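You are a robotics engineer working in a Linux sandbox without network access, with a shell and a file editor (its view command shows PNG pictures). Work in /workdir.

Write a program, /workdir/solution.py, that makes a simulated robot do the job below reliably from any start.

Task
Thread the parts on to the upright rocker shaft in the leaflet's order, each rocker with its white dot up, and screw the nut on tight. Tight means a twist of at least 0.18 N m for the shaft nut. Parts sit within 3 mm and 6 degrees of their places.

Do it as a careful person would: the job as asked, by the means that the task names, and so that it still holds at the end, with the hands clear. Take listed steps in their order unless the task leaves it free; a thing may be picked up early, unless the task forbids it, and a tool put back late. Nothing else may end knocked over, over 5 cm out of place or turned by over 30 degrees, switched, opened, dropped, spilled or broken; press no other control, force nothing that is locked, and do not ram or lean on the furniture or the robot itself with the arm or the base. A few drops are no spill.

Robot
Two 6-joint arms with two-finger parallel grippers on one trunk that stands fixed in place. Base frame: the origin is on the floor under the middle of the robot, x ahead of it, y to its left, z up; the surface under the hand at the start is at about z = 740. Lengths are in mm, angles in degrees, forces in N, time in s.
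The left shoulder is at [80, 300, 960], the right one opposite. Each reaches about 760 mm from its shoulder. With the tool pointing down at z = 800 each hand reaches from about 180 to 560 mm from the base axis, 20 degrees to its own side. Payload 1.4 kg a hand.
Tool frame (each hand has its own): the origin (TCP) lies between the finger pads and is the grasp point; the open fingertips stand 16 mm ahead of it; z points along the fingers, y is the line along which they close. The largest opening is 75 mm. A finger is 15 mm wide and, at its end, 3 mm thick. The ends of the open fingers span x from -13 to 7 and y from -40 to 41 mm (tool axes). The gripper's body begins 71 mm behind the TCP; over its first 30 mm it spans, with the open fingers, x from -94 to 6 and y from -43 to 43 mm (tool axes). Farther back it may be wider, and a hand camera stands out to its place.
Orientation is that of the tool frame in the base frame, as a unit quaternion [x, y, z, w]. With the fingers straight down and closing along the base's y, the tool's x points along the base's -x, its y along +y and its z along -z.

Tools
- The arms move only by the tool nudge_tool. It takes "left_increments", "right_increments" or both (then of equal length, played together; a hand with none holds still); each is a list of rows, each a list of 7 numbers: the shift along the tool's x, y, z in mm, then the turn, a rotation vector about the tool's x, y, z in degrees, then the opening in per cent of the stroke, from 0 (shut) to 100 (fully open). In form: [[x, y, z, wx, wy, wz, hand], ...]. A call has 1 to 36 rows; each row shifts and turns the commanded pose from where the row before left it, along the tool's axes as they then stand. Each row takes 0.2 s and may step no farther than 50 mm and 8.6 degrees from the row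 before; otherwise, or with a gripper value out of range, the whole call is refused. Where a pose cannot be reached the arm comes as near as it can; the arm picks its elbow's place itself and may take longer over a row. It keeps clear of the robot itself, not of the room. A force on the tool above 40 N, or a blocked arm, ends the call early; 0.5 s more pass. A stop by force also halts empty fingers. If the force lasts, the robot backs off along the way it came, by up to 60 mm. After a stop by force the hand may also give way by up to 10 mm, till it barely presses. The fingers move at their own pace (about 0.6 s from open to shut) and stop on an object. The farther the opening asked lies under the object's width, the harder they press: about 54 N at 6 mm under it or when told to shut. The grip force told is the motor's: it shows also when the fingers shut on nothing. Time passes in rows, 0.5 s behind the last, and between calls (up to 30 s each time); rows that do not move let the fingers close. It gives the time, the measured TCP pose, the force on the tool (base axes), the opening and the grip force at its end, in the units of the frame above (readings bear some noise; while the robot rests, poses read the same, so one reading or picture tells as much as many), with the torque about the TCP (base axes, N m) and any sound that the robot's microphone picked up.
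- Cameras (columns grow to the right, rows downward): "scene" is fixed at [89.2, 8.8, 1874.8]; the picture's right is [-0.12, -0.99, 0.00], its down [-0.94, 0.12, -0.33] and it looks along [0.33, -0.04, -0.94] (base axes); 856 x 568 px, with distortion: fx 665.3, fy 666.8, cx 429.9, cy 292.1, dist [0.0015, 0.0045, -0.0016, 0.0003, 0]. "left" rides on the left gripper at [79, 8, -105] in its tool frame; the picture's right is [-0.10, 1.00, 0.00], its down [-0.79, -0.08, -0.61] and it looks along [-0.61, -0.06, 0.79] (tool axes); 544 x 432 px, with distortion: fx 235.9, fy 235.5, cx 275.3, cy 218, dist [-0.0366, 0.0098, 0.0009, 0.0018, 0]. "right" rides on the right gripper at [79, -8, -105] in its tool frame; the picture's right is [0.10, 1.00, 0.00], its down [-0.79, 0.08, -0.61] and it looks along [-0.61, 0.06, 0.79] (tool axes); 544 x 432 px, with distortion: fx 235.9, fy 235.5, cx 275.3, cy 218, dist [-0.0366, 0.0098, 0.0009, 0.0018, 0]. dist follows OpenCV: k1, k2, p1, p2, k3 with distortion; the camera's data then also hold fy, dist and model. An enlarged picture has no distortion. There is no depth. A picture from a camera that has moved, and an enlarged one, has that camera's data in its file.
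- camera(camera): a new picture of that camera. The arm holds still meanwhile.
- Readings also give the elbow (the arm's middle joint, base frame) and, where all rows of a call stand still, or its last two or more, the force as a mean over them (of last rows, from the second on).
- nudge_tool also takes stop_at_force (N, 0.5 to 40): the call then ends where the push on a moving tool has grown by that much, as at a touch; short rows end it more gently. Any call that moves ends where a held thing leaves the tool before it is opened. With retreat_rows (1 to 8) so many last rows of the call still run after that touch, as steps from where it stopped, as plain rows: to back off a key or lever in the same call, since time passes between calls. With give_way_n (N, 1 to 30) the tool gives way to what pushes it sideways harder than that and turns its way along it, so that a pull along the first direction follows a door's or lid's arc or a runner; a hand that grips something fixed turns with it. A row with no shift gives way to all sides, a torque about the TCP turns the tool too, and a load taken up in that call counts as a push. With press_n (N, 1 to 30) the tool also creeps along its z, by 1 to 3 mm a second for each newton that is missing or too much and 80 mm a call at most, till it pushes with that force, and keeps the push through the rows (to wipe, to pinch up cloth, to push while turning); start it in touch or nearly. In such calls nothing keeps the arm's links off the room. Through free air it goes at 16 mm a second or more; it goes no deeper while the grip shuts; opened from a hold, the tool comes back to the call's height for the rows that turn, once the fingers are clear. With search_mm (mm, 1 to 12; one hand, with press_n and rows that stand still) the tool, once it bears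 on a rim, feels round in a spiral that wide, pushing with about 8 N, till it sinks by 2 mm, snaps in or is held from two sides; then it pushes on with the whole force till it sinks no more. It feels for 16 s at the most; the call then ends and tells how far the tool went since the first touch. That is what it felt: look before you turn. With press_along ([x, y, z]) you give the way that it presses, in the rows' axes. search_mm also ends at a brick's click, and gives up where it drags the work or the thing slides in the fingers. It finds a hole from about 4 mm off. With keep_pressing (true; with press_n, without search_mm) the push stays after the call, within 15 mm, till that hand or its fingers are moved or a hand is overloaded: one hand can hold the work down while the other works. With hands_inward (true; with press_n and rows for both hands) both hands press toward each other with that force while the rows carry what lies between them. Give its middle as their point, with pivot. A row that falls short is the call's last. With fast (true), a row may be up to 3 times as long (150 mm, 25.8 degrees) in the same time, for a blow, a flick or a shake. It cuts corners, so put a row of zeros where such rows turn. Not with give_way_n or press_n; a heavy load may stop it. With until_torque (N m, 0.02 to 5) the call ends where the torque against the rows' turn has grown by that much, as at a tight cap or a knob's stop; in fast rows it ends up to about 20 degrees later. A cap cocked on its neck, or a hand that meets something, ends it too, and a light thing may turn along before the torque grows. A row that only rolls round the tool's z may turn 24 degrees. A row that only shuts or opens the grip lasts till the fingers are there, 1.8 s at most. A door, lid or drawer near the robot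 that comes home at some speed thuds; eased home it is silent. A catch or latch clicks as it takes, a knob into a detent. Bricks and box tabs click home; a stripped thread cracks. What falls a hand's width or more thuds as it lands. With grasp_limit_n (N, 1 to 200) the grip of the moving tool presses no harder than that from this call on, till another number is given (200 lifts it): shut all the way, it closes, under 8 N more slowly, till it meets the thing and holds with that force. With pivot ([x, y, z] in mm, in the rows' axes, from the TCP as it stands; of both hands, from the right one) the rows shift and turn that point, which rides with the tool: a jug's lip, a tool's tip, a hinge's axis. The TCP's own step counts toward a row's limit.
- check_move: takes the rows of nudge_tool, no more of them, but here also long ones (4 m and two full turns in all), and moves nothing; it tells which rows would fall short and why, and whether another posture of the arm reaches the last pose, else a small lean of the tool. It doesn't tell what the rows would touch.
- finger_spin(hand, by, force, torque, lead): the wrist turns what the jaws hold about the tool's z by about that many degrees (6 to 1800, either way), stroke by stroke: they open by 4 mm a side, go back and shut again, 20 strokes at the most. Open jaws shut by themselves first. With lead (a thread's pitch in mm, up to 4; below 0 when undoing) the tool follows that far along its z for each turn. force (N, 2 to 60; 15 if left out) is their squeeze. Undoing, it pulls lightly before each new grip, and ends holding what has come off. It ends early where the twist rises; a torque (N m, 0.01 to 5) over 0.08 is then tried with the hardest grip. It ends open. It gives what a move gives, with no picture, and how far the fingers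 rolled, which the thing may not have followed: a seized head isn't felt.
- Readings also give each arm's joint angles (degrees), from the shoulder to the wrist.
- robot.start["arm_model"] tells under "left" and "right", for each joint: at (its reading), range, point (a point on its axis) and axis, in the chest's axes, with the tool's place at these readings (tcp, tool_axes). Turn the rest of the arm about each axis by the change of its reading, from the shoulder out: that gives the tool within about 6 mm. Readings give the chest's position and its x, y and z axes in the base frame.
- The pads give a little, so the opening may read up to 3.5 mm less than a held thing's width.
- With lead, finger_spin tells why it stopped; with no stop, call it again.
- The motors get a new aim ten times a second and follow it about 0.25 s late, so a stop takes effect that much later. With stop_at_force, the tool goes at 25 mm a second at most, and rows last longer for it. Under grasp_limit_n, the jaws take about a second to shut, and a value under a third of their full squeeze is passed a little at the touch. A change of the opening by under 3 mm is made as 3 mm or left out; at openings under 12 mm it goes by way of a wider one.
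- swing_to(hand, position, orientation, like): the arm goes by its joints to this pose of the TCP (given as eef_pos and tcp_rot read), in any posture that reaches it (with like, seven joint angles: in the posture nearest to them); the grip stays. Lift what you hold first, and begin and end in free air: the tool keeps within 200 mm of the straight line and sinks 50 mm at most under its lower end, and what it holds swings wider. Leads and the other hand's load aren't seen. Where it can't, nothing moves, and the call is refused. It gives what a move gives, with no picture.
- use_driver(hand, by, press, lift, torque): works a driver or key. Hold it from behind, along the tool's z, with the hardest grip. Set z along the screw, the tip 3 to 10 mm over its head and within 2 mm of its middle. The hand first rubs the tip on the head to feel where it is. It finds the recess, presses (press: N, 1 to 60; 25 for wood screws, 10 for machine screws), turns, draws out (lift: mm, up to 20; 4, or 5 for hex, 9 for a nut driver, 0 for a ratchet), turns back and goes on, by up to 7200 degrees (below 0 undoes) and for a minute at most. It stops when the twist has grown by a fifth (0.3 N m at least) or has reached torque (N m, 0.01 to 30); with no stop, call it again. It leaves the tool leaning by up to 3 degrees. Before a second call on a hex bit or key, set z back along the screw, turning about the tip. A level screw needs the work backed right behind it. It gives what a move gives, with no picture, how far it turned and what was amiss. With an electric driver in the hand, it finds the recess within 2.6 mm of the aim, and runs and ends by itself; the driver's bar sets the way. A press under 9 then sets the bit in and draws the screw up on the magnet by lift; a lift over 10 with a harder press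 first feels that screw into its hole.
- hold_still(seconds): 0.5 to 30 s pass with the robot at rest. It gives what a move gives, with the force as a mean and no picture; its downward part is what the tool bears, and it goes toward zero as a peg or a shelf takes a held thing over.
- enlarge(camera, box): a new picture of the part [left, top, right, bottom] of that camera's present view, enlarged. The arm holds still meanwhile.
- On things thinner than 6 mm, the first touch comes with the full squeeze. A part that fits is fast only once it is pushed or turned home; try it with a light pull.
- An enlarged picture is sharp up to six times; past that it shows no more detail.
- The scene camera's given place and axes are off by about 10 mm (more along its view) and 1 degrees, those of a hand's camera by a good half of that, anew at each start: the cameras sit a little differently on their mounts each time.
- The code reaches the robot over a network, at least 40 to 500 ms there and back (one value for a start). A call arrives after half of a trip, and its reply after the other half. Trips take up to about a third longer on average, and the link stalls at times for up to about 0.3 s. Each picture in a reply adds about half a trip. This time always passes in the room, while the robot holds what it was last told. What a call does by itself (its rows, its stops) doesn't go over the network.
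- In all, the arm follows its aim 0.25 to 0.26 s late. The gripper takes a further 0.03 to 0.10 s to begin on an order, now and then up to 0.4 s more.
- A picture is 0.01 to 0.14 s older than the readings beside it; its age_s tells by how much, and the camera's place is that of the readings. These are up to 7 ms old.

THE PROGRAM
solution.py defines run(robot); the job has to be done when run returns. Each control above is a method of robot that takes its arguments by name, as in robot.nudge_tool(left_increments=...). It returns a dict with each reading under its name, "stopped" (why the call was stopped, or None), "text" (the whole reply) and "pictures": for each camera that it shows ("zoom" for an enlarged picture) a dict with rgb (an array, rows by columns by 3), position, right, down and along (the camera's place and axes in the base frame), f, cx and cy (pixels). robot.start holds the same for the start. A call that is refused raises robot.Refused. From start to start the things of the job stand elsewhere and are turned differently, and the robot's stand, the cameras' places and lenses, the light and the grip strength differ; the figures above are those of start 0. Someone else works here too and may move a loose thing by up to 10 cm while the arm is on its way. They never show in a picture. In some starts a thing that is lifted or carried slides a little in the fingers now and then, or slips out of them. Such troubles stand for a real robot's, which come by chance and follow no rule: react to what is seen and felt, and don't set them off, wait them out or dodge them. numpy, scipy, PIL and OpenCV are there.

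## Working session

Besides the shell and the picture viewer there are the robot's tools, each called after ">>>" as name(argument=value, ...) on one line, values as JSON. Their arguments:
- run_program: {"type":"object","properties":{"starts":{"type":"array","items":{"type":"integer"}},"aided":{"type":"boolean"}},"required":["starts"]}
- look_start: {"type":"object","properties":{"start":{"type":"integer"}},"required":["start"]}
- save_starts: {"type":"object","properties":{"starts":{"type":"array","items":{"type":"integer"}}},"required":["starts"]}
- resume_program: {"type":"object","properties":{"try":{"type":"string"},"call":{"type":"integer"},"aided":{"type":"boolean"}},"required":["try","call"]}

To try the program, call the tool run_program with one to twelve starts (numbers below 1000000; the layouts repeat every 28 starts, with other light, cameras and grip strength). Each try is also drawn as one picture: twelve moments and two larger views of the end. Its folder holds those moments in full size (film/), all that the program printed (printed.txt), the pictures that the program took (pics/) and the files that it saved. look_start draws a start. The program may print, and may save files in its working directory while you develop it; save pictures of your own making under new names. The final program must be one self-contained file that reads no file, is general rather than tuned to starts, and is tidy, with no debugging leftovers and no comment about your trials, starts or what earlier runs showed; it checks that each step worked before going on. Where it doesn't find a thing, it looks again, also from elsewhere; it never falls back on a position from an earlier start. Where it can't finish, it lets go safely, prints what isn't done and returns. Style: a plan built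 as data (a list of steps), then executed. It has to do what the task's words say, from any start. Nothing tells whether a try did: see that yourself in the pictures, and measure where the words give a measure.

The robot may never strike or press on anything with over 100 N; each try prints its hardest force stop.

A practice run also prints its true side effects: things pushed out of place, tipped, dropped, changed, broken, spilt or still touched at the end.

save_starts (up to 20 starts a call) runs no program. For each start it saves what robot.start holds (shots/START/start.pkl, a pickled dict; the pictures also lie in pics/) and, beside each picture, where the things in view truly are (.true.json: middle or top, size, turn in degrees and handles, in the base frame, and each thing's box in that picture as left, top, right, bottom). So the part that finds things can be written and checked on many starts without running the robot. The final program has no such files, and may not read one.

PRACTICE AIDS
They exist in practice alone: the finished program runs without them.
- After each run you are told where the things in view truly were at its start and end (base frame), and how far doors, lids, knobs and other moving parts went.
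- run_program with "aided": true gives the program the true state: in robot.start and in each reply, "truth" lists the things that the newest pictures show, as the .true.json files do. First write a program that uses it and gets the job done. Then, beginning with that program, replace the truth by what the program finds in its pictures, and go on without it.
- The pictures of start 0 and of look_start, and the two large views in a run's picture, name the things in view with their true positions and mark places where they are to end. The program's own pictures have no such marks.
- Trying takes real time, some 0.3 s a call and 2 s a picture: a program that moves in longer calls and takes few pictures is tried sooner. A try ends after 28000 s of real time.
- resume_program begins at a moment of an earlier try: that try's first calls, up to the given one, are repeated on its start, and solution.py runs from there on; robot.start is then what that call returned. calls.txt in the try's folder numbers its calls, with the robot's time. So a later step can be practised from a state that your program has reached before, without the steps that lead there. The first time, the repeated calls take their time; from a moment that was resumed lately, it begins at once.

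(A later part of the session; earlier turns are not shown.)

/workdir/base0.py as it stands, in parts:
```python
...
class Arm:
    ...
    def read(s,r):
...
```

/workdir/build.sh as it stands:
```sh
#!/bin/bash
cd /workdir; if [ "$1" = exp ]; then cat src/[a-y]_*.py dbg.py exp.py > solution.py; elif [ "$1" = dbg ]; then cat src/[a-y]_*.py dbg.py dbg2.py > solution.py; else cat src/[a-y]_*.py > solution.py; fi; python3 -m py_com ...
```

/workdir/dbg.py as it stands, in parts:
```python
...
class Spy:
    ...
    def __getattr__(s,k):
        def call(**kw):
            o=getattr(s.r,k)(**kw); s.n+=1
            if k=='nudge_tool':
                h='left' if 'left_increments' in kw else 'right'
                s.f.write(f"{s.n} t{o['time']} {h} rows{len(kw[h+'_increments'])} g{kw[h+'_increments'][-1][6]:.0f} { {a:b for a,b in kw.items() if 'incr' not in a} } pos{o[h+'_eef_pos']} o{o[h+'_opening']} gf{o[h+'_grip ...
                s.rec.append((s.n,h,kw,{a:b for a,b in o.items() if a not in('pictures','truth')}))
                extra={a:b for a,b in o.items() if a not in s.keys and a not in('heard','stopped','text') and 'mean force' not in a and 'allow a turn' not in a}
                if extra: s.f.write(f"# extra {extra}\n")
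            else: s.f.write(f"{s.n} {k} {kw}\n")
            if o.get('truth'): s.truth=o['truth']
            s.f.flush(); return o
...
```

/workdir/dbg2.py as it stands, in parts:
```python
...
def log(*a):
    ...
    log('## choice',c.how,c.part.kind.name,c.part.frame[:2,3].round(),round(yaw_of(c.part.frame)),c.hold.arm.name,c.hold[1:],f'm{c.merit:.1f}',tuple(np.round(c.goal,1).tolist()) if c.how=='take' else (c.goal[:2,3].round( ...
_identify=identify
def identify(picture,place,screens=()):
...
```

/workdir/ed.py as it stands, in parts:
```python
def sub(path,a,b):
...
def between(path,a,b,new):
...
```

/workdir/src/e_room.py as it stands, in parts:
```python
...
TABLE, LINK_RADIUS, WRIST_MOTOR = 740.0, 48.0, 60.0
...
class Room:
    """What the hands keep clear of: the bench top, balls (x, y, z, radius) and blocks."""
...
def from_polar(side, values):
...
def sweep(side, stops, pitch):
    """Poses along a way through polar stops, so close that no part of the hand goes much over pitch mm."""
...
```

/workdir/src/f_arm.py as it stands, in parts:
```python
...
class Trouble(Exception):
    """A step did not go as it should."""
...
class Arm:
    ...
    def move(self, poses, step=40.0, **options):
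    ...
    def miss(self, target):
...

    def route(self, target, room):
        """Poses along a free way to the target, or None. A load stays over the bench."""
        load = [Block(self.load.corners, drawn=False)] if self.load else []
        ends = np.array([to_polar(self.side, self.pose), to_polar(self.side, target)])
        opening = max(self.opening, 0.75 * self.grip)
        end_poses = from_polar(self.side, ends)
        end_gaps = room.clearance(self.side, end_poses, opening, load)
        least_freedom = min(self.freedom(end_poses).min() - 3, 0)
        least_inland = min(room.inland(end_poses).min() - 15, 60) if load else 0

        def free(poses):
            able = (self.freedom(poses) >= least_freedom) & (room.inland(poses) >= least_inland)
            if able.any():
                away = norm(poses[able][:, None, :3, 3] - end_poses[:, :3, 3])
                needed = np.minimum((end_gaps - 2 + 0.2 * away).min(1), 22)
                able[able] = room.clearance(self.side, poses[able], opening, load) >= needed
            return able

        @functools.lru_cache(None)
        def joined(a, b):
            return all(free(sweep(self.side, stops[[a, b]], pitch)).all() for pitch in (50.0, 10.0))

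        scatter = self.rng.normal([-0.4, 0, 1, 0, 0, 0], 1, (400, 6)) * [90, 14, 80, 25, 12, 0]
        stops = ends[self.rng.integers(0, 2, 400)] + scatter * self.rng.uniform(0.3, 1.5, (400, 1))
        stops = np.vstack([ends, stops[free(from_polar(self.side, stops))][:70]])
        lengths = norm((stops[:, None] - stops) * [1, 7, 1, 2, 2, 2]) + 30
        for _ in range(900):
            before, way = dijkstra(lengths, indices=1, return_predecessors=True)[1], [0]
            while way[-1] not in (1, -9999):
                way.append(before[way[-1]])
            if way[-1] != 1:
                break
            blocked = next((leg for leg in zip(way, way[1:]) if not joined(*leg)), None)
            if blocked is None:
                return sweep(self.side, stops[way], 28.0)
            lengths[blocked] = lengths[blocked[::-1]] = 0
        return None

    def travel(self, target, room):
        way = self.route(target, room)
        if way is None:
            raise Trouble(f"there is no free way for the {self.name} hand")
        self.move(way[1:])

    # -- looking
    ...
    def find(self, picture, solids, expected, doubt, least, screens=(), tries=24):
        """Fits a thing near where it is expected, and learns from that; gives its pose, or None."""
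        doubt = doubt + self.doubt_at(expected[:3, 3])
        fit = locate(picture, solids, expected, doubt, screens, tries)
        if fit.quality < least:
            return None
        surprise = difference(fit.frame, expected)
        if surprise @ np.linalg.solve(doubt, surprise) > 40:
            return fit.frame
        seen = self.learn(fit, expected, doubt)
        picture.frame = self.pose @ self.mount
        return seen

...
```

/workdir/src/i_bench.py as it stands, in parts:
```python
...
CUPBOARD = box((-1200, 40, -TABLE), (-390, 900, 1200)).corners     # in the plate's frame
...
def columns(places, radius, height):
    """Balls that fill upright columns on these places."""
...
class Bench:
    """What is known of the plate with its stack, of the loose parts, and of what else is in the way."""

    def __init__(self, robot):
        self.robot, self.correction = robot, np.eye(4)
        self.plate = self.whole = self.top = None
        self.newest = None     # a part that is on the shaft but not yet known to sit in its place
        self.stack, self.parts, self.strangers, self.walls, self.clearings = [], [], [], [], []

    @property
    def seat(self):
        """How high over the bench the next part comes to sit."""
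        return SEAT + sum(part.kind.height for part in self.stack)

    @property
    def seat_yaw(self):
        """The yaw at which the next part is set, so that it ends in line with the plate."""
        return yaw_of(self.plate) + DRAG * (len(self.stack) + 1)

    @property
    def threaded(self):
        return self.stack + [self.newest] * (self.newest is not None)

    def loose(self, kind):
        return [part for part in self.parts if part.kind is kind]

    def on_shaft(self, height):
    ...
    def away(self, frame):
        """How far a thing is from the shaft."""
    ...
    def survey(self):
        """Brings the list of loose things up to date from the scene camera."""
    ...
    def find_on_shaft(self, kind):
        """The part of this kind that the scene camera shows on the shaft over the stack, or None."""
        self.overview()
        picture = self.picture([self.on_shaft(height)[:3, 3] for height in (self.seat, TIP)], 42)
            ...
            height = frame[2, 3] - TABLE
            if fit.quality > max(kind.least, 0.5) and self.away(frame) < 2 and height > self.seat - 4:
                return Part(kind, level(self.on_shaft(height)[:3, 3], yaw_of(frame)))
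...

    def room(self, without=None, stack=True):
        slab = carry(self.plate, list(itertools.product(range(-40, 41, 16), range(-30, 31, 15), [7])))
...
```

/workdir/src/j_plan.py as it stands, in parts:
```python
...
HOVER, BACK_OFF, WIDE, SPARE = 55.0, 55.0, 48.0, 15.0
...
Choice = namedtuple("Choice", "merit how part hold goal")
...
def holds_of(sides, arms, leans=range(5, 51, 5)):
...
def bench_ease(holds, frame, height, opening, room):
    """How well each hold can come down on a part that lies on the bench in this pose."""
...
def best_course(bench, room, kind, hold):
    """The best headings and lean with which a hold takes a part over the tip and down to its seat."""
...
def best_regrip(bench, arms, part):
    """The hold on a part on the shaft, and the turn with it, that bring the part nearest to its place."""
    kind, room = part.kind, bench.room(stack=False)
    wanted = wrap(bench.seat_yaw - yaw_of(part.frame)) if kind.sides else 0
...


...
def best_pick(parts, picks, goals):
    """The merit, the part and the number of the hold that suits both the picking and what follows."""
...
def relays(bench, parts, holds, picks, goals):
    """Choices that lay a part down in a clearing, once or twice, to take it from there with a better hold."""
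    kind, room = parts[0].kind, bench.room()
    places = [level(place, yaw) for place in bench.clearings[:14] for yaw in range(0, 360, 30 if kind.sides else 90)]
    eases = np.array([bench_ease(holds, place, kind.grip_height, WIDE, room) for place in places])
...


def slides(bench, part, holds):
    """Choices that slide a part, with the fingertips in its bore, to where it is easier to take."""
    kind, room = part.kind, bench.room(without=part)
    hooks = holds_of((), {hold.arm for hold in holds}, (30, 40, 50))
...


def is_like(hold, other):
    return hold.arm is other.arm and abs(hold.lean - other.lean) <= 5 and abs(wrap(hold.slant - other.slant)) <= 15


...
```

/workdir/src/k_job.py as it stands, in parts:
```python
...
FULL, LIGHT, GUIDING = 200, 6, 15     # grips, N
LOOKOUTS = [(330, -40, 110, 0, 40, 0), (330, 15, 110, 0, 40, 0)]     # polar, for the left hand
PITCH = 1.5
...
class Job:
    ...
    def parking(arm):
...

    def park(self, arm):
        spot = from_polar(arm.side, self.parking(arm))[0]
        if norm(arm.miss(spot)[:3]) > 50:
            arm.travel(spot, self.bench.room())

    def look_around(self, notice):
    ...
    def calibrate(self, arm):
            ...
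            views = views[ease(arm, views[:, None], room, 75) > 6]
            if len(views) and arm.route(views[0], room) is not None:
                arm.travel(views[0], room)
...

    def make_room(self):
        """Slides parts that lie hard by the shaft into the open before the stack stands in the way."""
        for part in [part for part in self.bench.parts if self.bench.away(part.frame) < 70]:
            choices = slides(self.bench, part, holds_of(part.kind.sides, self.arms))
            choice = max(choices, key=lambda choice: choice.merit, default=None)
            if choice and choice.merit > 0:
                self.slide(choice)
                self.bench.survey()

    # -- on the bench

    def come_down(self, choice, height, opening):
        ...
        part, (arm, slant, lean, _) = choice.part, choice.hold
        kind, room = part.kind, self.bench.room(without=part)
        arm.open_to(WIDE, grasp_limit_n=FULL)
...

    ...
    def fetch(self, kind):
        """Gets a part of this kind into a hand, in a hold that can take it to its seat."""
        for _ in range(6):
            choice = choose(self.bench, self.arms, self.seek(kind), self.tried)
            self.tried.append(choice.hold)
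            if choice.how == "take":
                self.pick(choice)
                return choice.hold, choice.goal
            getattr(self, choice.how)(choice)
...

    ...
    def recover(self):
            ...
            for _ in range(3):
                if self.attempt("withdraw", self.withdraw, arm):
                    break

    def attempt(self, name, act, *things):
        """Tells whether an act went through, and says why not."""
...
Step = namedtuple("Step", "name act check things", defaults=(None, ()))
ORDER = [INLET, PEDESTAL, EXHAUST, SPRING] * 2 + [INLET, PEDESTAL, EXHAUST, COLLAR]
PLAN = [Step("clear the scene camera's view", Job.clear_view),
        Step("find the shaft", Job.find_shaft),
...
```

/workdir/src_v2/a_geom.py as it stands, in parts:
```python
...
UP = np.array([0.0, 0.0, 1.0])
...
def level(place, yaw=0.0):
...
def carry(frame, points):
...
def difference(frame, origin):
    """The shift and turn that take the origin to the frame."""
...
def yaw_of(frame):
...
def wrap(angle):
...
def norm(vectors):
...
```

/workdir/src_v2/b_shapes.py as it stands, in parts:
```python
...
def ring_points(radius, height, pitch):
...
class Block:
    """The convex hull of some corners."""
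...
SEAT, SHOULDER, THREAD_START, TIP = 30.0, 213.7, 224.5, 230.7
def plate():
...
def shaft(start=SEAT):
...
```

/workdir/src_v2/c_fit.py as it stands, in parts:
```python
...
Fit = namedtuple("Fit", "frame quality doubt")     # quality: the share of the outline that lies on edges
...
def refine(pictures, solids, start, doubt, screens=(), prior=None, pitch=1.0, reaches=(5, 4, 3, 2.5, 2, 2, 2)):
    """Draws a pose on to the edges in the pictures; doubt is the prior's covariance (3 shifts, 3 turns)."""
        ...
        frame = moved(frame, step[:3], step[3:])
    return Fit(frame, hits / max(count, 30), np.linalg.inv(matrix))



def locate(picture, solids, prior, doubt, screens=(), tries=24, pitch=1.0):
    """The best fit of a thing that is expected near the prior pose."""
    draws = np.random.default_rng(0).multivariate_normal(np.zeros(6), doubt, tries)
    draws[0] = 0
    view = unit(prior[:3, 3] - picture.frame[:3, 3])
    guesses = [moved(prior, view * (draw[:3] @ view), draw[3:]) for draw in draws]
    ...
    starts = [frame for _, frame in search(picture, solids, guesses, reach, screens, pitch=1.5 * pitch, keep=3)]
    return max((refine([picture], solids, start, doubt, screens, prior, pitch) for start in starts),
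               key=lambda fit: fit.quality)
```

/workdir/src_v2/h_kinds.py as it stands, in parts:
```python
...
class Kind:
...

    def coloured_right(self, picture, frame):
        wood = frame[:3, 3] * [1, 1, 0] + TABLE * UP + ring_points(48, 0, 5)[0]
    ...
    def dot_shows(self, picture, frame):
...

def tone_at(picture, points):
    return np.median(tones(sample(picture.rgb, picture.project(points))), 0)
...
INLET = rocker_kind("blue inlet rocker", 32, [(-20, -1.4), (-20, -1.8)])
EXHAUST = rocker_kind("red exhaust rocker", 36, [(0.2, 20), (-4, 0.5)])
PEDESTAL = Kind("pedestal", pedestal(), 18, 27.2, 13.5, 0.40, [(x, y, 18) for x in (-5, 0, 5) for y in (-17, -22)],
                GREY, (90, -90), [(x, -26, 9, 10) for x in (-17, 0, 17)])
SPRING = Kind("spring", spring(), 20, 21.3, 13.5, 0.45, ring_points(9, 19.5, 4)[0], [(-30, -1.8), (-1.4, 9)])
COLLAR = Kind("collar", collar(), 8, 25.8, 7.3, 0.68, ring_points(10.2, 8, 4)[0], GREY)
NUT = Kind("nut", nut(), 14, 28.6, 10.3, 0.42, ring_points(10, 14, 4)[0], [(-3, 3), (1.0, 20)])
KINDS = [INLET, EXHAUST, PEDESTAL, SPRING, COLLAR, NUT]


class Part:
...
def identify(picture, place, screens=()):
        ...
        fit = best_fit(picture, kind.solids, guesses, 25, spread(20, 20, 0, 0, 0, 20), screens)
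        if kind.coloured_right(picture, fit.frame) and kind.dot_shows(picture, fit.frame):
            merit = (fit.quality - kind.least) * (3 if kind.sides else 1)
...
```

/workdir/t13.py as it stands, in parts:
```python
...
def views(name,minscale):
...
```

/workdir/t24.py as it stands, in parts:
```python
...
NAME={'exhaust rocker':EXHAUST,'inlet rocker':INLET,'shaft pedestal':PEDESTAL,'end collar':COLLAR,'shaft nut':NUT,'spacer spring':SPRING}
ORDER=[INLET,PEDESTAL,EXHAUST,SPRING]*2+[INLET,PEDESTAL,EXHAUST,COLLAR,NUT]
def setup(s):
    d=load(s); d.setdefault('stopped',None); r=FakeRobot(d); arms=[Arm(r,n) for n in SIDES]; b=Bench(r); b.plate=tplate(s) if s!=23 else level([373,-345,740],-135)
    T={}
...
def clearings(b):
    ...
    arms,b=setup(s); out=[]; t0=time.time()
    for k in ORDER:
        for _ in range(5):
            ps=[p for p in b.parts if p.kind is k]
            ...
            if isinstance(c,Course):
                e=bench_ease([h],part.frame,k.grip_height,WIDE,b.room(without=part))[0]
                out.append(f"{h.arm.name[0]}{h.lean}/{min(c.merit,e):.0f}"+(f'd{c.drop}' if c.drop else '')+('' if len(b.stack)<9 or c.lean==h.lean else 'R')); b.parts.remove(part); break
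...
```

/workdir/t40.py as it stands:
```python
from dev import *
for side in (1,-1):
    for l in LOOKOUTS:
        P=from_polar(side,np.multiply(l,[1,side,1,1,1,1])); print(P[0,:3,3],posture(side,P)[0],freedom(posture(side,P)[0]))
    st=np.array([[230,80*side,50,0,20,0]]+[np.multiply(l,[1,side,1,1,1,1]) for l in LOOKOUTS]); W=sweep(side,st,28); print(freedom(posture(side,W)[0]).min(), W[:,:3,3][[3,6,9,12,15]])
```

View /workdir/view/a.png

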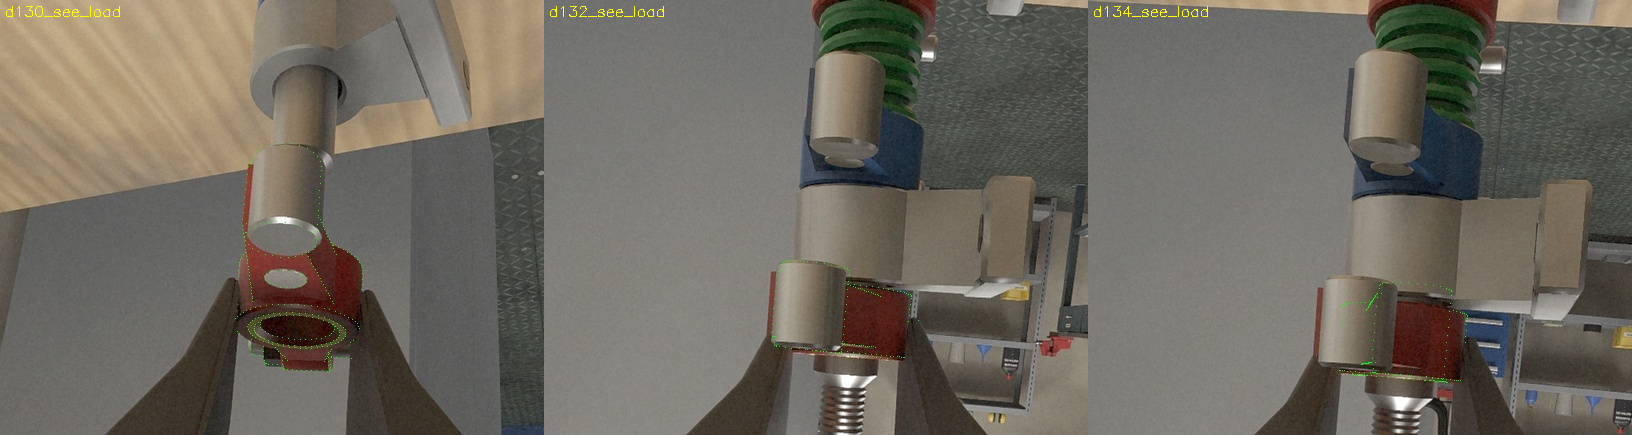

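```bash
cd /workdir && python3 - <<'E'
from ed import *
C='src/c_fit.py'
sub(C,'''    return Fit(frame, hits / max(count, 30), np.linalg.inv(matrix))



def locate''','''    return Fit(frame, hits / max(count, 30), np.linalg.inv(matrix))


def surprise(frame, expected, doubt):
    change = difference(frame, expected)
    return change @ np.linalg.solve(doubt, change)


def locate''')
sub(C,'''    return max((refine([picture], solids, start, doubt, screens, prior, pitch) for start in starts),
               key=lambda fit: fit.quality)''','''    return max((refine([picture], solids, start, doubt, screens, prior, pitch) for start in [prior, *starts]),
               key=lambda fit: fit.quality - 0.008 * min(surprise(fit.frame, prior, doubt), 12))''')
F='src/f_arm.py'
sub(F,'''        surprise = difference(fit.frame, expected)
        if surprise @ np.linalg.solve(doubt, surprise) > 40:''','''        if surprise(fit.frame, expected, doubt) > 40:''')
sub(F,'''    def route(self, target, room):
        """Poses along a free way to the target, or None. A load stays over the bench."""''','''    def route(self, target, room, gap):
        """Poses along a way to the target that leaves about this gap, or None. A load stays over the bench."""''')
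sub(F,"needed = np.minimum((end_gaps - 2 + 0.2 * away).min(1), 22)","needed = np.minimum((end_gaps - 2 + 0.008 * gap * away).min(1), gap)")
sub(F,"return sweep(self.side, stops[way], 28.0)\n","return sweep(self.side, stops[way], 6.0 + gap)\n")
sub(F,'''        way = self.route(target, room)
        if way is None:
            raise Trouble(f"there is no free way for the {self.name} hand")
        self.move(way[1:])
''','''        for gap in (22, 22, 14, 14, 8, 4):
            way = self.route(target, room, gap)
            if way is not None:
                return self.move(way[1:])
        raise Trouble(f"there is no free way for the {self.name} hand")
''')
sub(F,"for _ in range(900):","for _ in range(500):")
H='src/h_kinds.py'
between(H,'    def coloured_right','def tone_at','''    def looks_right(self, picture, fit):
        """Whether the paint and the dot agree with a fit. Where glare hides them, a closer fit has to do."""
        wood = tone_at(picture, fit.frame[:3, 3] * [1, 1, 0] + TABLE * UP + ring_points(48, 0, 5)[0])
        paint = tone_at(picture, carry(fit.frame, self.paint))
        if paint[2] - wood[2] > 0.35 and fit.quality > self.least + 0.2:
            return True
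        if self.dot and tone_at(picture, carry(fit.frame, self.dot + ring_points(1.5, 0, 1)[0]))[2] < paint[2] + 0.5:
            return False
        tint = (paint - wood)[:2]
        return ((tint > self.tint[:, 0]) & (tint < self.tint[:, 1])).all()


''')
sub(H,"if kind.coloured_right(picture, fit.frame) and kind.dot_shows(picture, fit.frame):","if kind.looks_right(picture, fit):")
sub(H,'''KINDS = [INLET, EXHAUST, PEDESTAL, SPRING, COLLAR, NUT]
''','''KINDS = [INLET, EXHAUST, PEDESTAL, SPRING, COLLAR, NUT]
ORDER = [INLET, PEDESTAL, EXHAUST, SPRING] * 2 + [INLET, PEDESTAL, EXHAUST, COLLAR]     # as the leaflet has it
''')
B='src/i_bench.py'
between(B,'    def room(self','ZZZ','') if False else None
s=open(B).read(); i=s.index('    def room(self')
open(B,'w').write(s[:i]+'''    def room(self, things=None, with_shaft=True):
        """What is in the way: the fixed things and these parts, or all the parts as they are."""
        slab = carry(self.plate, list(itertools.product(range(-40, 41, 16), range(-30, 31, 15), [7])))
        balls = [np.c_[slab, np.full(len(slab), 11)], columns(self.strangers, 16, 60), columns(self.walls, 10, 140)]
        balls += [part.balls for part in (self.parts + self.threaded if things is None else things)]
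        balls += [columns([self.plate[:3, 3]], 8, TIP)] * with_shaft
        return Room(balls, [Block(carry(self.plate, CUPBOARD), drawn=False)], self.top)

    def room_without(self, part):
        return self.room([other for other in self.parts if other is not part] + self.threaded)

    def room_off_shaft(self):
        return self.room(self.parts, with_shaft=False)
''')
sub(B,'''    def loose(self, kind):''','''    @property
    def finished(self):
        """The parts as they will sit on the shaft."""
        seats = np.cumsum([SEAT] + [kind.height for kind in ORDER])
        return [Part(kind, self.on_shaft(seat)) for kind, seat in zip(ORDER, seats)]

    def loose(self, kind):''')
sub(B,"height > self.seat - 4","height > self.seat - 5")
P='src/j_plan.py'
s=open(P).read()
s=s.replace('bench.room(stack=False)','bench.room_off_shaft()').replace('bench.room(without=part)','bench.room_without(part)')
open(P,'w').write(s)
sub(P,"kind, room = parts[0].kind, bench.room()\n    places","kind, room = parts[0].kind, bench.room(bench.parts + bench.finished)\n    places")
s=open(P).read(); i=s.index('def is_like')
open(P,'w').write(s[:i]+'''def best_courses(bench, kind, holds):
    room = bench.room_off_shaft()
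    keys = [hold if kind.sides else hold._replace(slant=0) for hold in holds]
    courses = {key: best_course(bench, room, kind, key) for key in set(keys)}
    return [courses[key] for key in keys]


def pick_eases(bench, parts, holds):
    return np.array([bench_ease(holds, part.frame, part.kind.grip_height, WIDE, bench.room_without(part))
                     for part in parts])


def is_like(hold, other):
    return hold.arm is other.arm and abs(hold.lean - other.lean) <= 5 and abs(wrap(hold.slant - other.slant)) <= 15


def choose(bench, arms, parts, tried):
    """What to do next with one of these parts: take it to the shaft, or first lay or slide it elsewhere."""
    kind = parts[0].kind
    holds = holds_of(kind.sides, arms)
    courses = best_courses(bench, kind, holds)
    goals = np.array([course.merit for course in courses])
    picks = pick_eases(bench, parts, holds) * [0.75 ** sum(is_like(hold, other) for other in tried) for hold in holds]
    merit, part, number = best_pick(parts, picks, goals)
    choices = [Choice(merit, "take", part, holds[number], courses[number])]
    if merit < 4:
        choices += relays(bench, parts, holds, picks, goals)
    if max(choice.merit for choice in choices) < 0.5:
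        choices += [choice for part in parts for choice in slides(bench, part, holds)]
    best = max(choices, key=lambda choice: choice.merit)
    if best.merit <= 0:
        raise Trouble(f"no hand can take a {kind.name} from where it lies")
    return best


def eviction(bench, arms):
    """A choice that gets a part into the open which the stack would later make hard to take, or None."""
    for part in sorted(bench.parts, key=lambda part: bench.away(part.frame)):
        holds = holds_of(part.kind.sides, arms)
        far, later = (bench_ease(holds, part.frame, part.kind.grip_height, WIDE, room).max()
                      for room in (bench.room([], with_shaft=False), bench.room(bench.finished)))
        if later < min(6, 0.7 * far) or bench.away(part.frame) < 70:
            picks = pick_eases(bench, [part], holds)
            goals = np.array([course.merit for course in best_courses(bench, part.kind, holds)])
            choices = [*relays(bench, [part], holds, picks, goals), *slides(bench, part, holds)]
            best = max(choices, key=lambda choice: choice.merit, default=None)
            if best and best.merit > 0:
                return best
    return None
''')
K='src/k_job.py'
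sub(K,"LOOKOUTS = [(330, -40, 110, 0, 40, 0), (330, 15, 110, 0, 40, 0)]     # polar, for the left hand","LOOKOUTS = [(230, 5, 50, 0, 13, 0), (230, -40, 50, 0, 13, 0), (380, -25, 70, 0, 26, 0)]     # polar, of the left hand")
between(K,'    def make_room','    # -- on the bench','''    def make_room(self):
        """Gets parts that lie hard by the shaft into the open before the stack stands in the way."""
        for _ in range(6):
            self.bench.survey()
            choice = eviction(self.bench, self.arms)
            if choice is None:
                break
            getattr(self, choice.how)(choice)

''')
sub(K,"if len(views) and arm.route(views[0], room) is not None:","if len(views) and arm.route(views[0], room, 22) is not None:")
sub(K,"self.bench.room(without=part)","self.bench.room_without(part)")
sub(K,"ORDER = [INLET, PEDESTAL, EXHAUST, SPRING] * 2 + [INLET, PEDESTAL, EXHAUST, COLLAR]\n","")
sub(K,'''    def park(self, arm):
        spot = from_polar(arm.side, self.parking(arm))[0]
        if norm(arm.miss(spot)[:3]) > 50:
            arm.travel(spot, self.bench.room())
''','''    def is_parked(self, arm):
        return norm(arm.miss(from_polar(arm.side, self.parking(arm))[0])[:3]) < 50

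    def park(self, arm):
        if not self.is_parked(arm):
            arm.travel(from_polar(arm.side, self.parking(arm))[0], self.bench.room())
''')
sub(K,'''                if self.attempt("withdraw", self.withdraw, arm):''','''                if self.is_parked(arm) or self.attempt("withdraw", self.withdraw, arm):''')
sub('t24.py',"b.room(without=part)","b.room_without(part)")
sub('t24.py',"    for k in ORDER:\n","""    for _ in range(6):
        b.clearings=clearings(b); c=eviction(b,arms)
        if not c: break
        out.append(f'<{c.how[0]} {c.part.kind.name[:3]} {b.away(c.part.frame):.0f} {c.merit:.1f}>'); c.part.frame=c.goal
    for k in ORDER+[NUT]:
""")
sub('t24.py',"ORDER=[INLET,PEDESTAL,EXHAUST,SPRING]*2+[INLET,PEDESTAL,EXHAUST,COLLAR,NUT]\n","")
sub('t24.py',"level([373,-345,740],-135)","level([385.5,-329,740],-135)")
sub('dbg2.py',"_identify=identify","""_ev=eviction
def eviction(bench,arms):
    c=_ev(bench,arms)
    if c: log('## evict',c.how,c.part.kind.name,c.part.frame[:2,3].round(),round(yaw_of(c.part.frame)),c.hold.arm.name,c.hold[1:],f'm{c.merit:.1f}',c.goal[:2,3].round(),round(yaw_of(c.goal)))
    return c
_identify=identify""")
sub('dbg.py',"and 'allow a turn' not in a}","and 'allow a turn' not in a and a!='stops so far' and 'stopped in' not in a}")
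E
python3 t40.py; (python3 t24.py $(seq 0 13) > o1.txt 2>&1 &  python3 t24.py $(seq 14 27) > o2.txt 2>&1; wait); cat o1.txt o2.txt
```

```text
[ 289.12  320.05 1010.  ] [[ -5.   -11.17 106.96  71.16  90.     0.  ]] [10.84]
[ 236.19  152.16 1010.  ] [[ 40.   -11.17 106.96  71.16  90.    -0.  ]] [10.84]
[ 404.4   139.41 1030.  ] [[25.   10.02 83.42 60.51 90.    0.  ]] [21.49]
10.844862789184873 [[ 176.58  498.27 1010.  ]
 [ 238.51  445.03 1010.  ]
 [ 277.94  373.5  1010.  ]
 [ 289.93  294.27 1010.  ]
 [ 275.13  218.65 1010.  ]]
[ 289.12 -320.05 1010.  ] [[ -5.   -11.17 106.96  71.16  90.     0.  ]] [10.84]
[ 236.19 -152.16 1010.  ] [[ 40.   -11.17 106.96  71.16  90.    -0.  ]] [10.84]
[ 404.4  -139.41 1030.  ] [[25.   10.02 83.42 60.51 90.    0.  ]] [21.49]
10.844862789184873 [[ 176.58 -498.27 1010.  ]
 [ 238.51 -445.03 1010.  ]
 [ 277.94 -373.5  1010.  ]
 [ 289.93 -294.27 1010.  ]
 [ 275.13 -218.65 1010.  ]]
0 r40/12 r30/15 r35/14 r30/15 l50/4 r50/9 r35/14 r30/15 [l30/4.9] r35/14 r50/6 r35/7R r30/15 r35/13 7
1 <s ped 283 0.5> r30/10 r30/14 l50/4 r30/15 [l30/4.6] r35/14 l40/13 [r30/4.9] l40/13 r30/15 [l30/4.6] r30/13 [r45/4.0] l40/14 [r35/4.4] l40/14 r30/15 r30/13 21
2 l30/7d7 l30/14 r35/14 r30/15 l35/14 l25/14 r30/14 r35/15 [l30/4.9] r35/14 [l30/4.8] r35/15 r30/12 r30/15 l35/13 10
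3 r40/12 [l30/4.8] r45/13 r40/13 l30/15 l25/14 [l30/4.8] r45/13 r40/13 l30/15 l20/6 [l40S/0.5] [l30/4.3] r45/13 [l5/3.3] l35/14 l30/15 r45/13 19
4 <s blu 56 0.2> l30/12 l30/9 r35/14 l30/15 r35/14 l30/14 [r30/4.6] l30/14 r45/13 [l15/1.9] l30/13 [r30/4.6] l40/14 [l5/2.6] l35/12 l30/15 l30/13 20
5 <s blu 134 0.2> l45/11 l40/13 r50/4 l40/14 l40/13 [r30/4.9] l40/13 r50/4 l50/9 [r45/1.8] l40/13 [l20/4.0] l40/13 [r35/4.1] l45/11 l45/13 l45/13 14
6 l30/12 l30/15 r35/14 l30/15 l25/12 l30/14 l20/8 r35/15 [l30/4.7] r35/14 [r30/4.7] l30/15 l45/4 r35/15 r35/13 11
7 l45/11 r30/13 r35/14 r30/15 l45/6 r40/14 l50/4 r30/15 [l30/4.8] r30/14 [l30/4.8] r30/15 [l35/4.6] r35/13 r30/15 r30/13 13
8 l30/12 l30/15 l40/14 l30/15 l25/12 r35/14 [l30/4.8] r35/14 l30/15 [r30/4.7] l30/14 l25/13 [l30/4.7] r40/14 l30/15 l30/13 13
9 <l blu 88 1.8> l40/12 l40/4 r30/14 r30/15 r30/13 l40/13 l40/12 r30/15 [r30/4.7] l40/14 [r30/4.9] l40/13 r20/5R r30/15 r25/13 14
10 <l blu 114 3.8> l30/4d14 l30/15 l35/14 l30/15 l25/11 l30/14 r25/9 l35/15 l45/4 l40/13 [l30/4.9] r35/14 r30/15 r35/13 11
11 l40/12 r40/5 r30/14 r30/15 r25/6 [r40/3.1] l40/14 r20/12 r30/15 [l45/4.0] r30/14 [r5/2.4] r30/15 [r45/3.5] l40/14 r40/14 r30/13 16
12 <l red 82 4.5> l35/12 l35/13 l35/14 r30/15 [r30/4.9] l35/14 l30/11 r30/14 l30/15 [r30/4.7] l35/14 [r30/4.7] l35/14 [r25/4.7] l35/14 r25/9 r30/13 20
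13 <l red 180 3.4> l30/12 [l30/4.9] r40/14 l30/14 l30/15 l30/14 [l30/4.9] r35/14 r35/14 r35/15 r40/4 [l30/4.7] r35/14 [r20/2.8] l30/12 r35/15 l30/13 20
14 r25/7 r35/12 r30/13 l30/15 l30/14 r35/15 r30/8 l30/15 [r45/2.0] r35/14 [r30/4.6] l35/14 [r30/4.7] l40/14 r30/15 l35/13 13
15 <s ped 178 0.4> r35/12 r30/13 r25/7 r30/15 l40/8 [l30/4.7] r30/15 [r30/4.8] l45/13 l45/13 l45/11 [r35/3.2] r30/15 [l45/3.6] r35/12 l45/13 r30/13 20
16 <l ped 114 2.8> l45/12 r30/14 l30/14 r30/15 r35/14 [l30/4.9] r35/14 r30/13 l30/15 l30/13 [l30/4.7] r35/15 l45/9 r30/15 r35/13 13
17 l45/12 r30/15 r30/14 r30/15 [l30/4.9] r35/14 l45/13 r35/14 l45/13 [r20/4.5] l45/13 [r10/2.5] r30/15 l45/13 r30/15 r35/13 12
18 <l ped 63 4.5> r35/12 l30/15 l35/14 l30/15 l35/15 l30/15 r35/14 l30/15 [l30/4.8] r35/14 [r30/4.9] l30/15 l45/12 r30/15 r35/13 14
19 r40/7 l30/4 r30/13 l30/15 [l30/4.7] r35/14 r30/14 l45/11 r30/15 [r25/3.2] l35/14 l40/13 [l25/4.1] r40/14 l30/15 l40/13 12
20 <l blu 107 2.1> r30/12 r35/14 l30/14 l30/15 l20/5 [r35/4.6] l30/15 l40/14 l30/15 [l30/4.9] r35/14 [r30S/0.6] [l30/4.8] r40/13 [r45/3.0] l40/14 l30/15 l40/13 23
21 l30/12 r35/14 l35/14 l30/15 r50/4 [l30/4.8] r35/14 [l30/3.4] r35/14 r30/15 [r5/2.8] r35/14 [r30/3.4] l25/13 [l30/1.9] r35/13 l40/14 l30/13 19
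22 l30/12 l30/8 r35/14 l30/15 r30/14 [r30/4.7] l30/14 l35/14 l30/15 r35/6 [r15/2.6] r30/14 r40/14 r30/15 l30/13 9
23 <s red 142 0.3> r30/12 r30/4 r15/4 r30/15 r30/14 r20/9 [r5/2.7] r20/11 r40/14 [r40/3.1] r35/15 [r30/4.7] r25/13 [l40S/0.4] r40/6 r30/14 r30/13 17
24 l30/12 l35/9 l30/14 l30/15 l30/14 l30/13 l40/14 l30/15 r35/14 [l15/3.3] r35/14 r45/11 l30/15 l30/13 7
25 [r30/3.7] l45/10 r30/14 r30/14 r30/15 [l30/4.9] r30/14 r30/15 r30/14 l40/14 [l30/4.8] r30/14 l40/13 r40/13 r30/15 r30/13 14
26 <l ped 91 2.5> r40/12 l30/15 [r30/4.8] l30/14 l30/15 l30/14 r35/14 [l30/4.8] r35/14 r40/14 l35/14 [r30/4.4] l30/15 [l25/4.7] r40/14 r45/13 l35/13 20
27 l35/12 r35/13 r35/14 r30/15 r35/5 l30/15 r30/13 l30/15 l20/5 [r30/4.9] l30/15 r30/7R l30/15 l30/13 7
```

```bash
cd /workdir && ./build.sh dbg
```

```text
(no output)
```

>>> run_program(starts=[4,5,23,3,11,21], aided=true)

```text
start 4: the program ran to its end; ended at 1391 s after 636 calls; force stops 0; side effects: none; picture: runs/030_start4/film.png
truly, at the start (base frame, mm): inlet rocker middle [490.0, 239.0, 747.0], turned -82.0 degrees; shaft pedestal middle [535.0, 42.0, 749.0], turned 102.0 degrees; exhaust rocker middle [273.0, 112.0, 747.0], turned 20.0 degrees; spacer spring middle [563.0, 239.0, 750.0], turned 23.0 degrees; inlet rocker middle [458.0, 72.0, 747.0], turned -92.0 degrees; shaft pedestal middle [426.0, -29.0, 749.0], turned -101.0 degrees; exhaust rocker middle [474.0, -189.0, 747.0], turned 76.0 degrees; spacer spring middle [229.0, 314.0, 750.0], turned -19.0 degrees; inlet rocker middle [544.0, 109.0, 747.0], turned -170.0 degrees; shaft pedestal middle [330.0, 223.0, 749.0], turned -57.0 degrees; exhaust rocker middle [571.0, -174.0, 747.0], turned 127.0 degrees; end collar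 middle [336.0, -10.0, 744.0], turned 96.0 degrees; shaft nut middle [275.0, -58.0, 747.0], turned 142.0 degrees; new nozzle middle [435.0, -280.0, 767.0], turned 90.0 degrees; new spacer middle [345.0, -280.0, 746.0], turned 90.0 degrees; rusty spacer middle [535.0, -280.0, 746.0], turned 90.0 degrees
truly, at the end (base frame, mm): inlet rocker middle [406.0, 88.0, 777.0], turned -89.0 degrees; shaft pedestal middle [396.0, 90.0, 925.0], turned -91.0 degrees; exhaust rocker middle [406.0, 86.0, 941.0], turned -91.0 degrees; spacer spring middle [405.0, 90.0, 826.0], turned -26.0 degrees; inlet rocker middle [406.0, 88.0, 843.0], turned -90.0 degrees; shaft pedestal middle [396.0, 90.0, 793.0], turned -89.0 degrees; exhaust rocker middle [405.0, 85.0, 875.0], turned -91.0 degrees; spacer spring middle [405.0, 90.0, 892.0], turned -107.0 degrees; inlet rocker middle [405.0, 88.0, 909.0], turned -91.0 degrees; shaft pedestal middle [396.0, 90.0, 859.0], turned -91.0 degrees; exhaust rocker middle [406.0, 86.0, 809.0], turned -91.0 degrees; end collar middle [405.0, 90.0, 952.0], turned 76.0 degrees; shaft nut middle [405.0, 90.0, 963.0], turned 159.0 degrees; scrap tray middle [405.0, -700.0, 755.0], turned -90.0 degrees; new spacer middle [345.0, -280.0, 746.0], turned 90.0 degrees
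truly, parts that move: right spares cupboard door turns from 0 (shut) to 105 (open) degrees: 0 at the start, 0 to 0 on the way, 0 at the end
[441] thread on a red exhaust rocker: the left hand was stopped: stopped in row 20 (left hand): the held thing left the tool; the commanded pose is now the measured one
[636] cpu 164

start 5: the program ran to its end; ended at 1779 s after 729 calls; force stops 0; side effects: none; picture: runs/030_start5/film.png
truly, at the start (base frame, mm): inlet rocker middle [507.0, 150.0, 747.0], turned -83.0 degrees; shaft pedestal middle [441.0, 193.0, 749.0], turned -119.0 degrees; exhaust rocker middle [558.0, -87.0, 747.0], turned 44.0 degrees; spacer spring middle [378.0, -4.0, 750.0], turned 160.0 degrees; inlet rocker middle [642.0, 117.0, 747.0], turned -8.0 degrees; shaft pedestal middle [491.0, -233.0, 749.0], turned 111.0 degrees; exhaust rocker middle [449.0, -42.0, 747.0], turned 154.0 degrees; spacer spring middle [726.0, 169.0, 750.0], turned 118.0 degrees; inlet rocker middle [674.0, -20.0, 747.0], turned 87.0 degrees; shaft pedestal middle [545.0, 280.0, 749.0], turned 27.0 degrees; exhaust rocker middle [447.0, -142.0, 747.0], turned 148.0 degrees; end collar middle [424.0, -249.0, 744.0], turned 153.0 degrees; shaft nut middle [454.0, 100.0, 747.0], turned -24.0 degrees; new spacer middle [495.0, -330.0, 746.0], turned 90.0 degrees; new nozzle middle [585.0, -330.0, 767.0], turned 90.0 degrees; rusty spacer middle [685.0, -330.0, 746.0], turned 90.0 degrees
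truly, at the end (base frame, mm): inlet rocker middle [556.0, 38.0, 777.0], turned -91.0 degrees; shaft pedestal middle [546.0, 40.0, 793.0], turned -90.0 degrees; exhaust rocker middle [556.0, 36.0, 941.0], turned -90.0 degrees; spacer spring middle [555.0, 39.0, 826.0], turned 149.0 degrees; inlet rocker middle [556.0, 37.0, 843.0], turned -90.0 degrees; shaft pedestal middle [546.0, 40.0, 859.0], turned -90.0 degrees; exhaust rocker middle [556.0, 36.0, 809.0], turned -87.0 degrees; spacer spring middle [555.0, 40.0, 892.0], turned 70.0 degrees; inlet rocker middle [556.0, 38.0, 909.0], turned -92.0 degrees; shaft pedestal middle [546.0, 40.0, 925.0], turned -91.0 degrees; exhaust rocker middle [556.0, 35.0, 875.0], turned -89.0 degrees; end collar middle [555.0, 40.0, 952.0], turned 148.0 degrees; shaft nut middle [555.0, 40.0, 963.0], turned -39.0 degrees
truly, parts that move: right spares cupboard door turns from 0 (shut) to 105 (open) degrees: 0 at the start, 0 to 0 on the way, 0 at the end
[176] thread on a spring: the spring is not where it lay
[358] thread on a spring: the spring does not go down the shaft
[376] thread on a blue inlet rocker: there is no free way for the right hand
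[549] thread on a collar: the shaft is not to be made out
[729] cpu 142

start 23: the program ran to its end; ended at 1391 s after 618 calls; force stops 0; side effects: none; picture: runs/030_start23/film.png
truly, at the start (base frame, mm): inlet rocker middle [606.0, -245.0, 747.0], turned 95.0 degrees; shaft pedestal middle [452.0, -129.0, 749.0], turned -173.0 degrees; exhaust rocker middle [399.0, -235.0, 747.0], turned 30.0 degrees; spacer spring middle [686.0, -309.0, 750.0], turned 41.0 degrees; inlet rocker middle [333.0, -420.0, 747.0], turned 125.0 degrees; shaft pedestal middle [383.0, -583.0, 749.0], turned 11.0 degrees; exhaust rocker middle [240.0, -320.0, 747.0], turned 174.0 degrees; spacer spring middle [439.0, -430.0, 750.0], turned -47.0 degrees; inlet rocker middle [592.0, -360.0, 747.0], turned -115.0 degrees; shaft pedestal middle [410.0, -486.0, 749.0], turned -33.0 degrees; exhaust rocker middle [250.0, -533.0, 747.0], turned 148.0 degrees; end collar middle [271.0, -206.0, 744.0], turned -177.0 degrees; shaft nut middle [291.0, -474.0, 747.0], turned -56.0 degrees; new nozzle middle [145.0, -612.0, 767.0], turned 45.0 degrees; rusty spacer middle [216.0, -682.0, 746.0], turned 45.0 degrees; sooty nozzle middle [166.0, -746.0, 767.0], turned 45.0 degrees
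truly, at the end (base frame, mm): inlet rocker middle [384.0, -331.0, 909.0], turned -135.0 degrees; shaft pedestal middle [379.0, -322.0, 859.0], turned -135.0 degrees; exhaust rocker middle [383.0, -332.0, 875.0], turned -134.0 degrees; spacer spring middle [386.0, -329.0, 892.0], turned -8.0 degrees; inlet rocker middle [385.0, -331.0, 777.0], turned -133.0 degrees; shaft pedestal middle [379.0, -322.0, 925.0], turned -136.0 degrees; exhaust rocker middle [383.0, -332.0, 941.0], turned -137.0 degrees; spacer spring middle [385.0, -329.0, 826.0], turned -96.0 degrees; inlet rocker middle [385.0, -330.0, 843.0], turned -134.0 degrees; shaft pedestal middle [379.0, -322.0, 793.0], turned -134.0 degrees; exhaust rocker middle [382.0, -332.0, 809.0], turned -134.0 degrees; end collar middle [385.0, -329.0, 952.0], turned 52.0 degrees; shaft nut middle [385.0, -329.0, 963.0], turned -10.0 degrees; new nozzle middle [145.0, -612.0, 767.0], turned 45.0 degrees; new spacer middle [81.0, -548.0, 746.0], turned 45.0 degrees; rusty spacer middle [216.0, -682.0, 746.0], turned 45.0 degrees
truly, parts that move: right spares cupboard door turns from 0 (shut) to 105 (open) degrees: 0 at the start, 0 to 0 on the way, 0 at the end
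[356] thread on a blue inlet rocker: the right hand does not get to its place
[618] cpu 130

start 3: the program ran to its end; ended at 1319 s after 610 calls; force stops 0; side effects: none; picture: runs/030_start3/film.png
truly, at the start (base frame, mm): inlet rocker middle [277.0, 207.0, 747.0], turned -75.0 degrees; shaft pedestal middle [655.0, 350.0, 749.0], turned 11.0 degrees; exhaust rocker middle [296.0, -23.0, 747.0], turned -17.0 degrees; spacer spring middle [561.0, 93.0, 750.0], turned 175.0 degrees; inlet rocker middle [338.0, 370.0, 747.0], turned 25.0 degrees; shaft pedestal middle [409.0, -103.0, 749.0], turned 55.0 degrees; exhaust rocker middle [265.0, -105.0, 747.0], turned -51.0 degrees; spacer spring middle [507.0, 22.0, 750.0], turned 141.0 degrees; inlet rocker middle [573.0, 285.0, 747.0], turned 93.0 degrees; shaft pedestal middle [389.0, 284.0, 749.0], turned 100.0 degrees; exhaust rocker middle [337.0, 47.0, 747.0], turned 157.0 degrees; end collar middle [589.0, 381.0, 744.0], turned 14.0 degrees; shaft nut middle [488.0, -212.0, 747.0], turned -112.0 degrees; new nozzle middle [435.0, -230.0, 767.0], turned 90.0 degrees; new spacer middle [345.0, -230.0, 746.0], turned 90.0 degrees; sooty nozzle middle [545.0, -310.0, 767.0], turned 90.0 degrees
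truly, at the end (base frame, mm): inlet rocker middle [405.0, 138.0, 777.0], turned -91.0 degrees; shaft pedestal middle [396.0, 140.0, 925.0], turned -91.0 degrees; exhaust rocker middle [406.0, 136.0, 941.0], turned -91.0 degrees; spacer spring middle [405.0, 140.0, 892.0], turned 151.0 degrees; inlet rocker middle [405.0, 138.0, 843.0], turned -92.0 degrees; shaft pedestal middle [396.0, 140.0, 793.0], turned -90.0 degrees; exhaust rocker middle [406.0, 136.0, 875.0], turned -91.0 degrees; spacer spring middle [405.0, 140.0, 826.0], turned 92.0 degrees; inlet rocker middle [406.0, 137.0, 909.0], turned -90.0 degrees; shaft pedestal middle [395.0, 140.0, 859.0], turned -90.0 degrees; exhaust rocker middle [406.0, 136.0, 809.0], turned -88.0 degrees; end collar middle [405.0, 140.0, 952.0], turned -65.0 degrees; shaft nut middle [405.0, 140.0, 963.0], turned -91.0 degrees; scrap tray middle [405.0, -650.0, 755.0], turned -90.0 degrees
truly, parts that move: right spares cupboard door turns from 0 (shut) to 105 (open) degrees: 0 at the start, 0 to 0 on the way, 0 at the end
[83] thread on a pedestal: the pedestal is not where it lay
[610] cpu 126

start 11: the program ran to its end; ended at 1208 s after 617 calls; force stops 0; side effects: none; picture: runs/030_start11/film.png
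truly, at the start (base frame, mm): inlet rocker middle [471.0, 7.0, 747.0], turned 122.0 degrees; shaft pedestal middle [595.0, -136.0, 749.0], turned -170.0 degrees; exhaust rocker middle [304.0, -100.0, 747.0], turned 69.0 degrees; spacer spring middle [411.0, 111.0, 750.0], turned -108.0 degrees; inlet rocker middle [541.0, 58.0, 747.0], turned -92.0 degrees; shaft pedestal middle [264.0, -229.0, 749.0], turned -111.0 degrees; exhaust rocker middle [561.0, -278.0, 747.0], turned -176.0 degrees; spacer spring middle [388.0, -363.0, 750.0], turned 52.0 degrees; inlet rocker middle [574.0, -53.0, 747.0], turned 101.0 degrees; shaft pedestal middle [483.0, -140.0, 749.0], turned 24.0 degrees; exhaust rocker middle [477.0, -275.0, 747.0], turned 120.0 degrees; end collar middle [380.0, -204.0, 744.0], turned 37.0 degrees; shaft nut middle [471.0, -358.0, 747.0], turned 24.0 degrees; new nozzle middle [435.0, -480.0, 767.0], turned 90.0 degrees; new spacer middle [345.0, -480.0, 746.0], turned 90.0 degrees; rusty spacer middle [535.0, -480.0, 746.0], turned 90.0 degrees
truly, at the end (base frame, mm): inlet rocker middle [406.0, -112.0, 843.0], turned -90.0 degrees; shaft pedestal middle [396.0, -110.0, 925.0], turned -91.0 degrees; exhaust rocker middle [405.0, -114.0, 941.0], turned -91.0 degrees; spacer spring middle [405.0, -110.0, 826.0], turned -168.0 degrees; inlet rocker middle [405.0, -112.0, 777.0], turned -89.0 degrees; shaft pedestal middle [395.0, -110.0, 859.0], turned -90.0 degrees; exhaust rocker middle [406.0, -114.0, 809.0], turned -88.0 degrees; spacer spring middle [405.0, -110.0, 892.0], turned 43.0 degrees; inlet rocker middle [406.0, -113.0, 909.0], turned -91.0 degrees; shaft pedestal middle [396.0, -110.0, 793.0], turned -89.0 degrees; exhaust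 rocker middle [406.0, -114.0, 875.0], turned -89.0 degrees; end collar middle [405.0, -110.0, 952.0], turned -44.0 degrees; shaft nut middle [405.0, -110.0, 963.0], turned 34.0 degrees; new spacer middle [345.0, -480.0, 746.0], turned 90.0 degrees; right spares cupboard door middle [479.0, 538.0, 920.0], turned to 0.0 degrees (shut 0.0, open 105.0); new nozzle middle [435.0, -480.0, 767.0], turned 90.0 degrees
truly, parts that move: right spares cupboard door turns from 0 (shut) to 105 (open) degrees: 0 at the start, 0 to 0 on the way, 0 at the end
[83] set the blue inlet rocker in its place: the blue inlet rocker is not to be made out on the shaft
[329] thread on a blue inlet rocker: there is no free way for the left hand
[617] cpu 141

start 21: the program ran to its end; ended at 1748 s after 727 calls; force stops 0; side effects: none; picture: runs/030_start21/film.png
truly, at the start (base frame, mm): inlet rocker middle [280.0, -168.0, 747.0], turned 158.0 degrees; shaft pedestal middle [276.0, 186.0, 749.0], turned 129.0 degrees; exhaust rocker middle [523.0, -23.0, 747.0], turned 136.0 degrees; spacer spring middle [308.0, 23.0, 750.0], turned 31.0 degrees; inlet rocker middle [437.0, 257.0, 747.0], turned -144.0 degrees; shaft pedestal middle [586.0, -179.0, 749.0], turned -103.0 degrees; exhaust rocker middle [378.0, -72.0, 747.0], turned -22.0 degrees; spacer spring middle [522.0, -201.0, 750.0], turned -28.0 degrees; inlet rocker middle [446.0, 160.0, 747.0], turned -84.0 degrees; shaft pedestal middle [544.0, 239.0, 749.0], turned 44.0 degrees; exhaust rocker middle [546.0, 58.0, 747.0], turned -177.0 degrees; end collar middle [320.0, 82.0, 744.0], turned -105.0 degrees; shaft nut middle [479.0, -113.0, 747.0], turned 102.0 degrees; new nozzle middle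 [435.0, -330.0, 767.0], turned 90.0 degrees; new spacer middle [345.0, -330.0, 746.0], turned 90.0 degrees; rusty spacer middle [535.0, -330.0, 746.0], turned 90.0 degrees
truly, at the end (base frame, mm): inlet rocker middle [406.0, 38.0, 909.0], turned -66.0 degrees; shaft pedestal middle [396.0, 42.0, 859.0], turned -105.0 degrees; exhaust rocker middle [406.0, 36.0, 875.0], turned -75.0 degrees; spacer spring middle [405.0, 40.0, 826.0], turned 10.0 degrees; inlet rocker middle [405.0, 38.0, 843.0], turned -103.0 degrees; shaft pedestal middle [396.0, 40.0, 793.0], turned -90.0 degrees; exhaust rocker middle [406.0, 36.0, 940.0], turned -72.0 degrees; spacer spring middle [405.0, 40.0, 892.0], turned 2.0 degrees; inlet rocker middle [405.0, 38.0, 777.0], turned -90.0 degrees; shaft pedestal middle [396.0, 36.0, 924.0], turned -70.0 degrees; exhaust rocker middle [406.0, 36.0, 809.0], turned -91.0 degrees; end collar middle [405.0, 40.0, 951.0], turned -109.0 degrees; shaft nut middle [405.0, 40.0, 962.0], turned 70.0 degrees; new spacer middle [345.0, -330.0, 746.0], turned 90.0 degrees; right spares cupboard door middle [479.0, 688.0, 920.0], turned to 0.0 degrees (shut 0.0, open 105.0)
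truly, parts that move: right spares cupboard door turns from 0 (shut) to 105 (open) degrees: 0 at the start, 0 to 0 on the way, 0 at the end
[393] thread on a blue inlet rocker: the left hand was stopped: stopped in row 7 (left hand): the held thing left the tool; the commanded pose is now the measured one
[546] thread on a collar: the collar is not where it lay
[583] start the nut on its thread: the nut is not where it lay
[727] cpu 220
```

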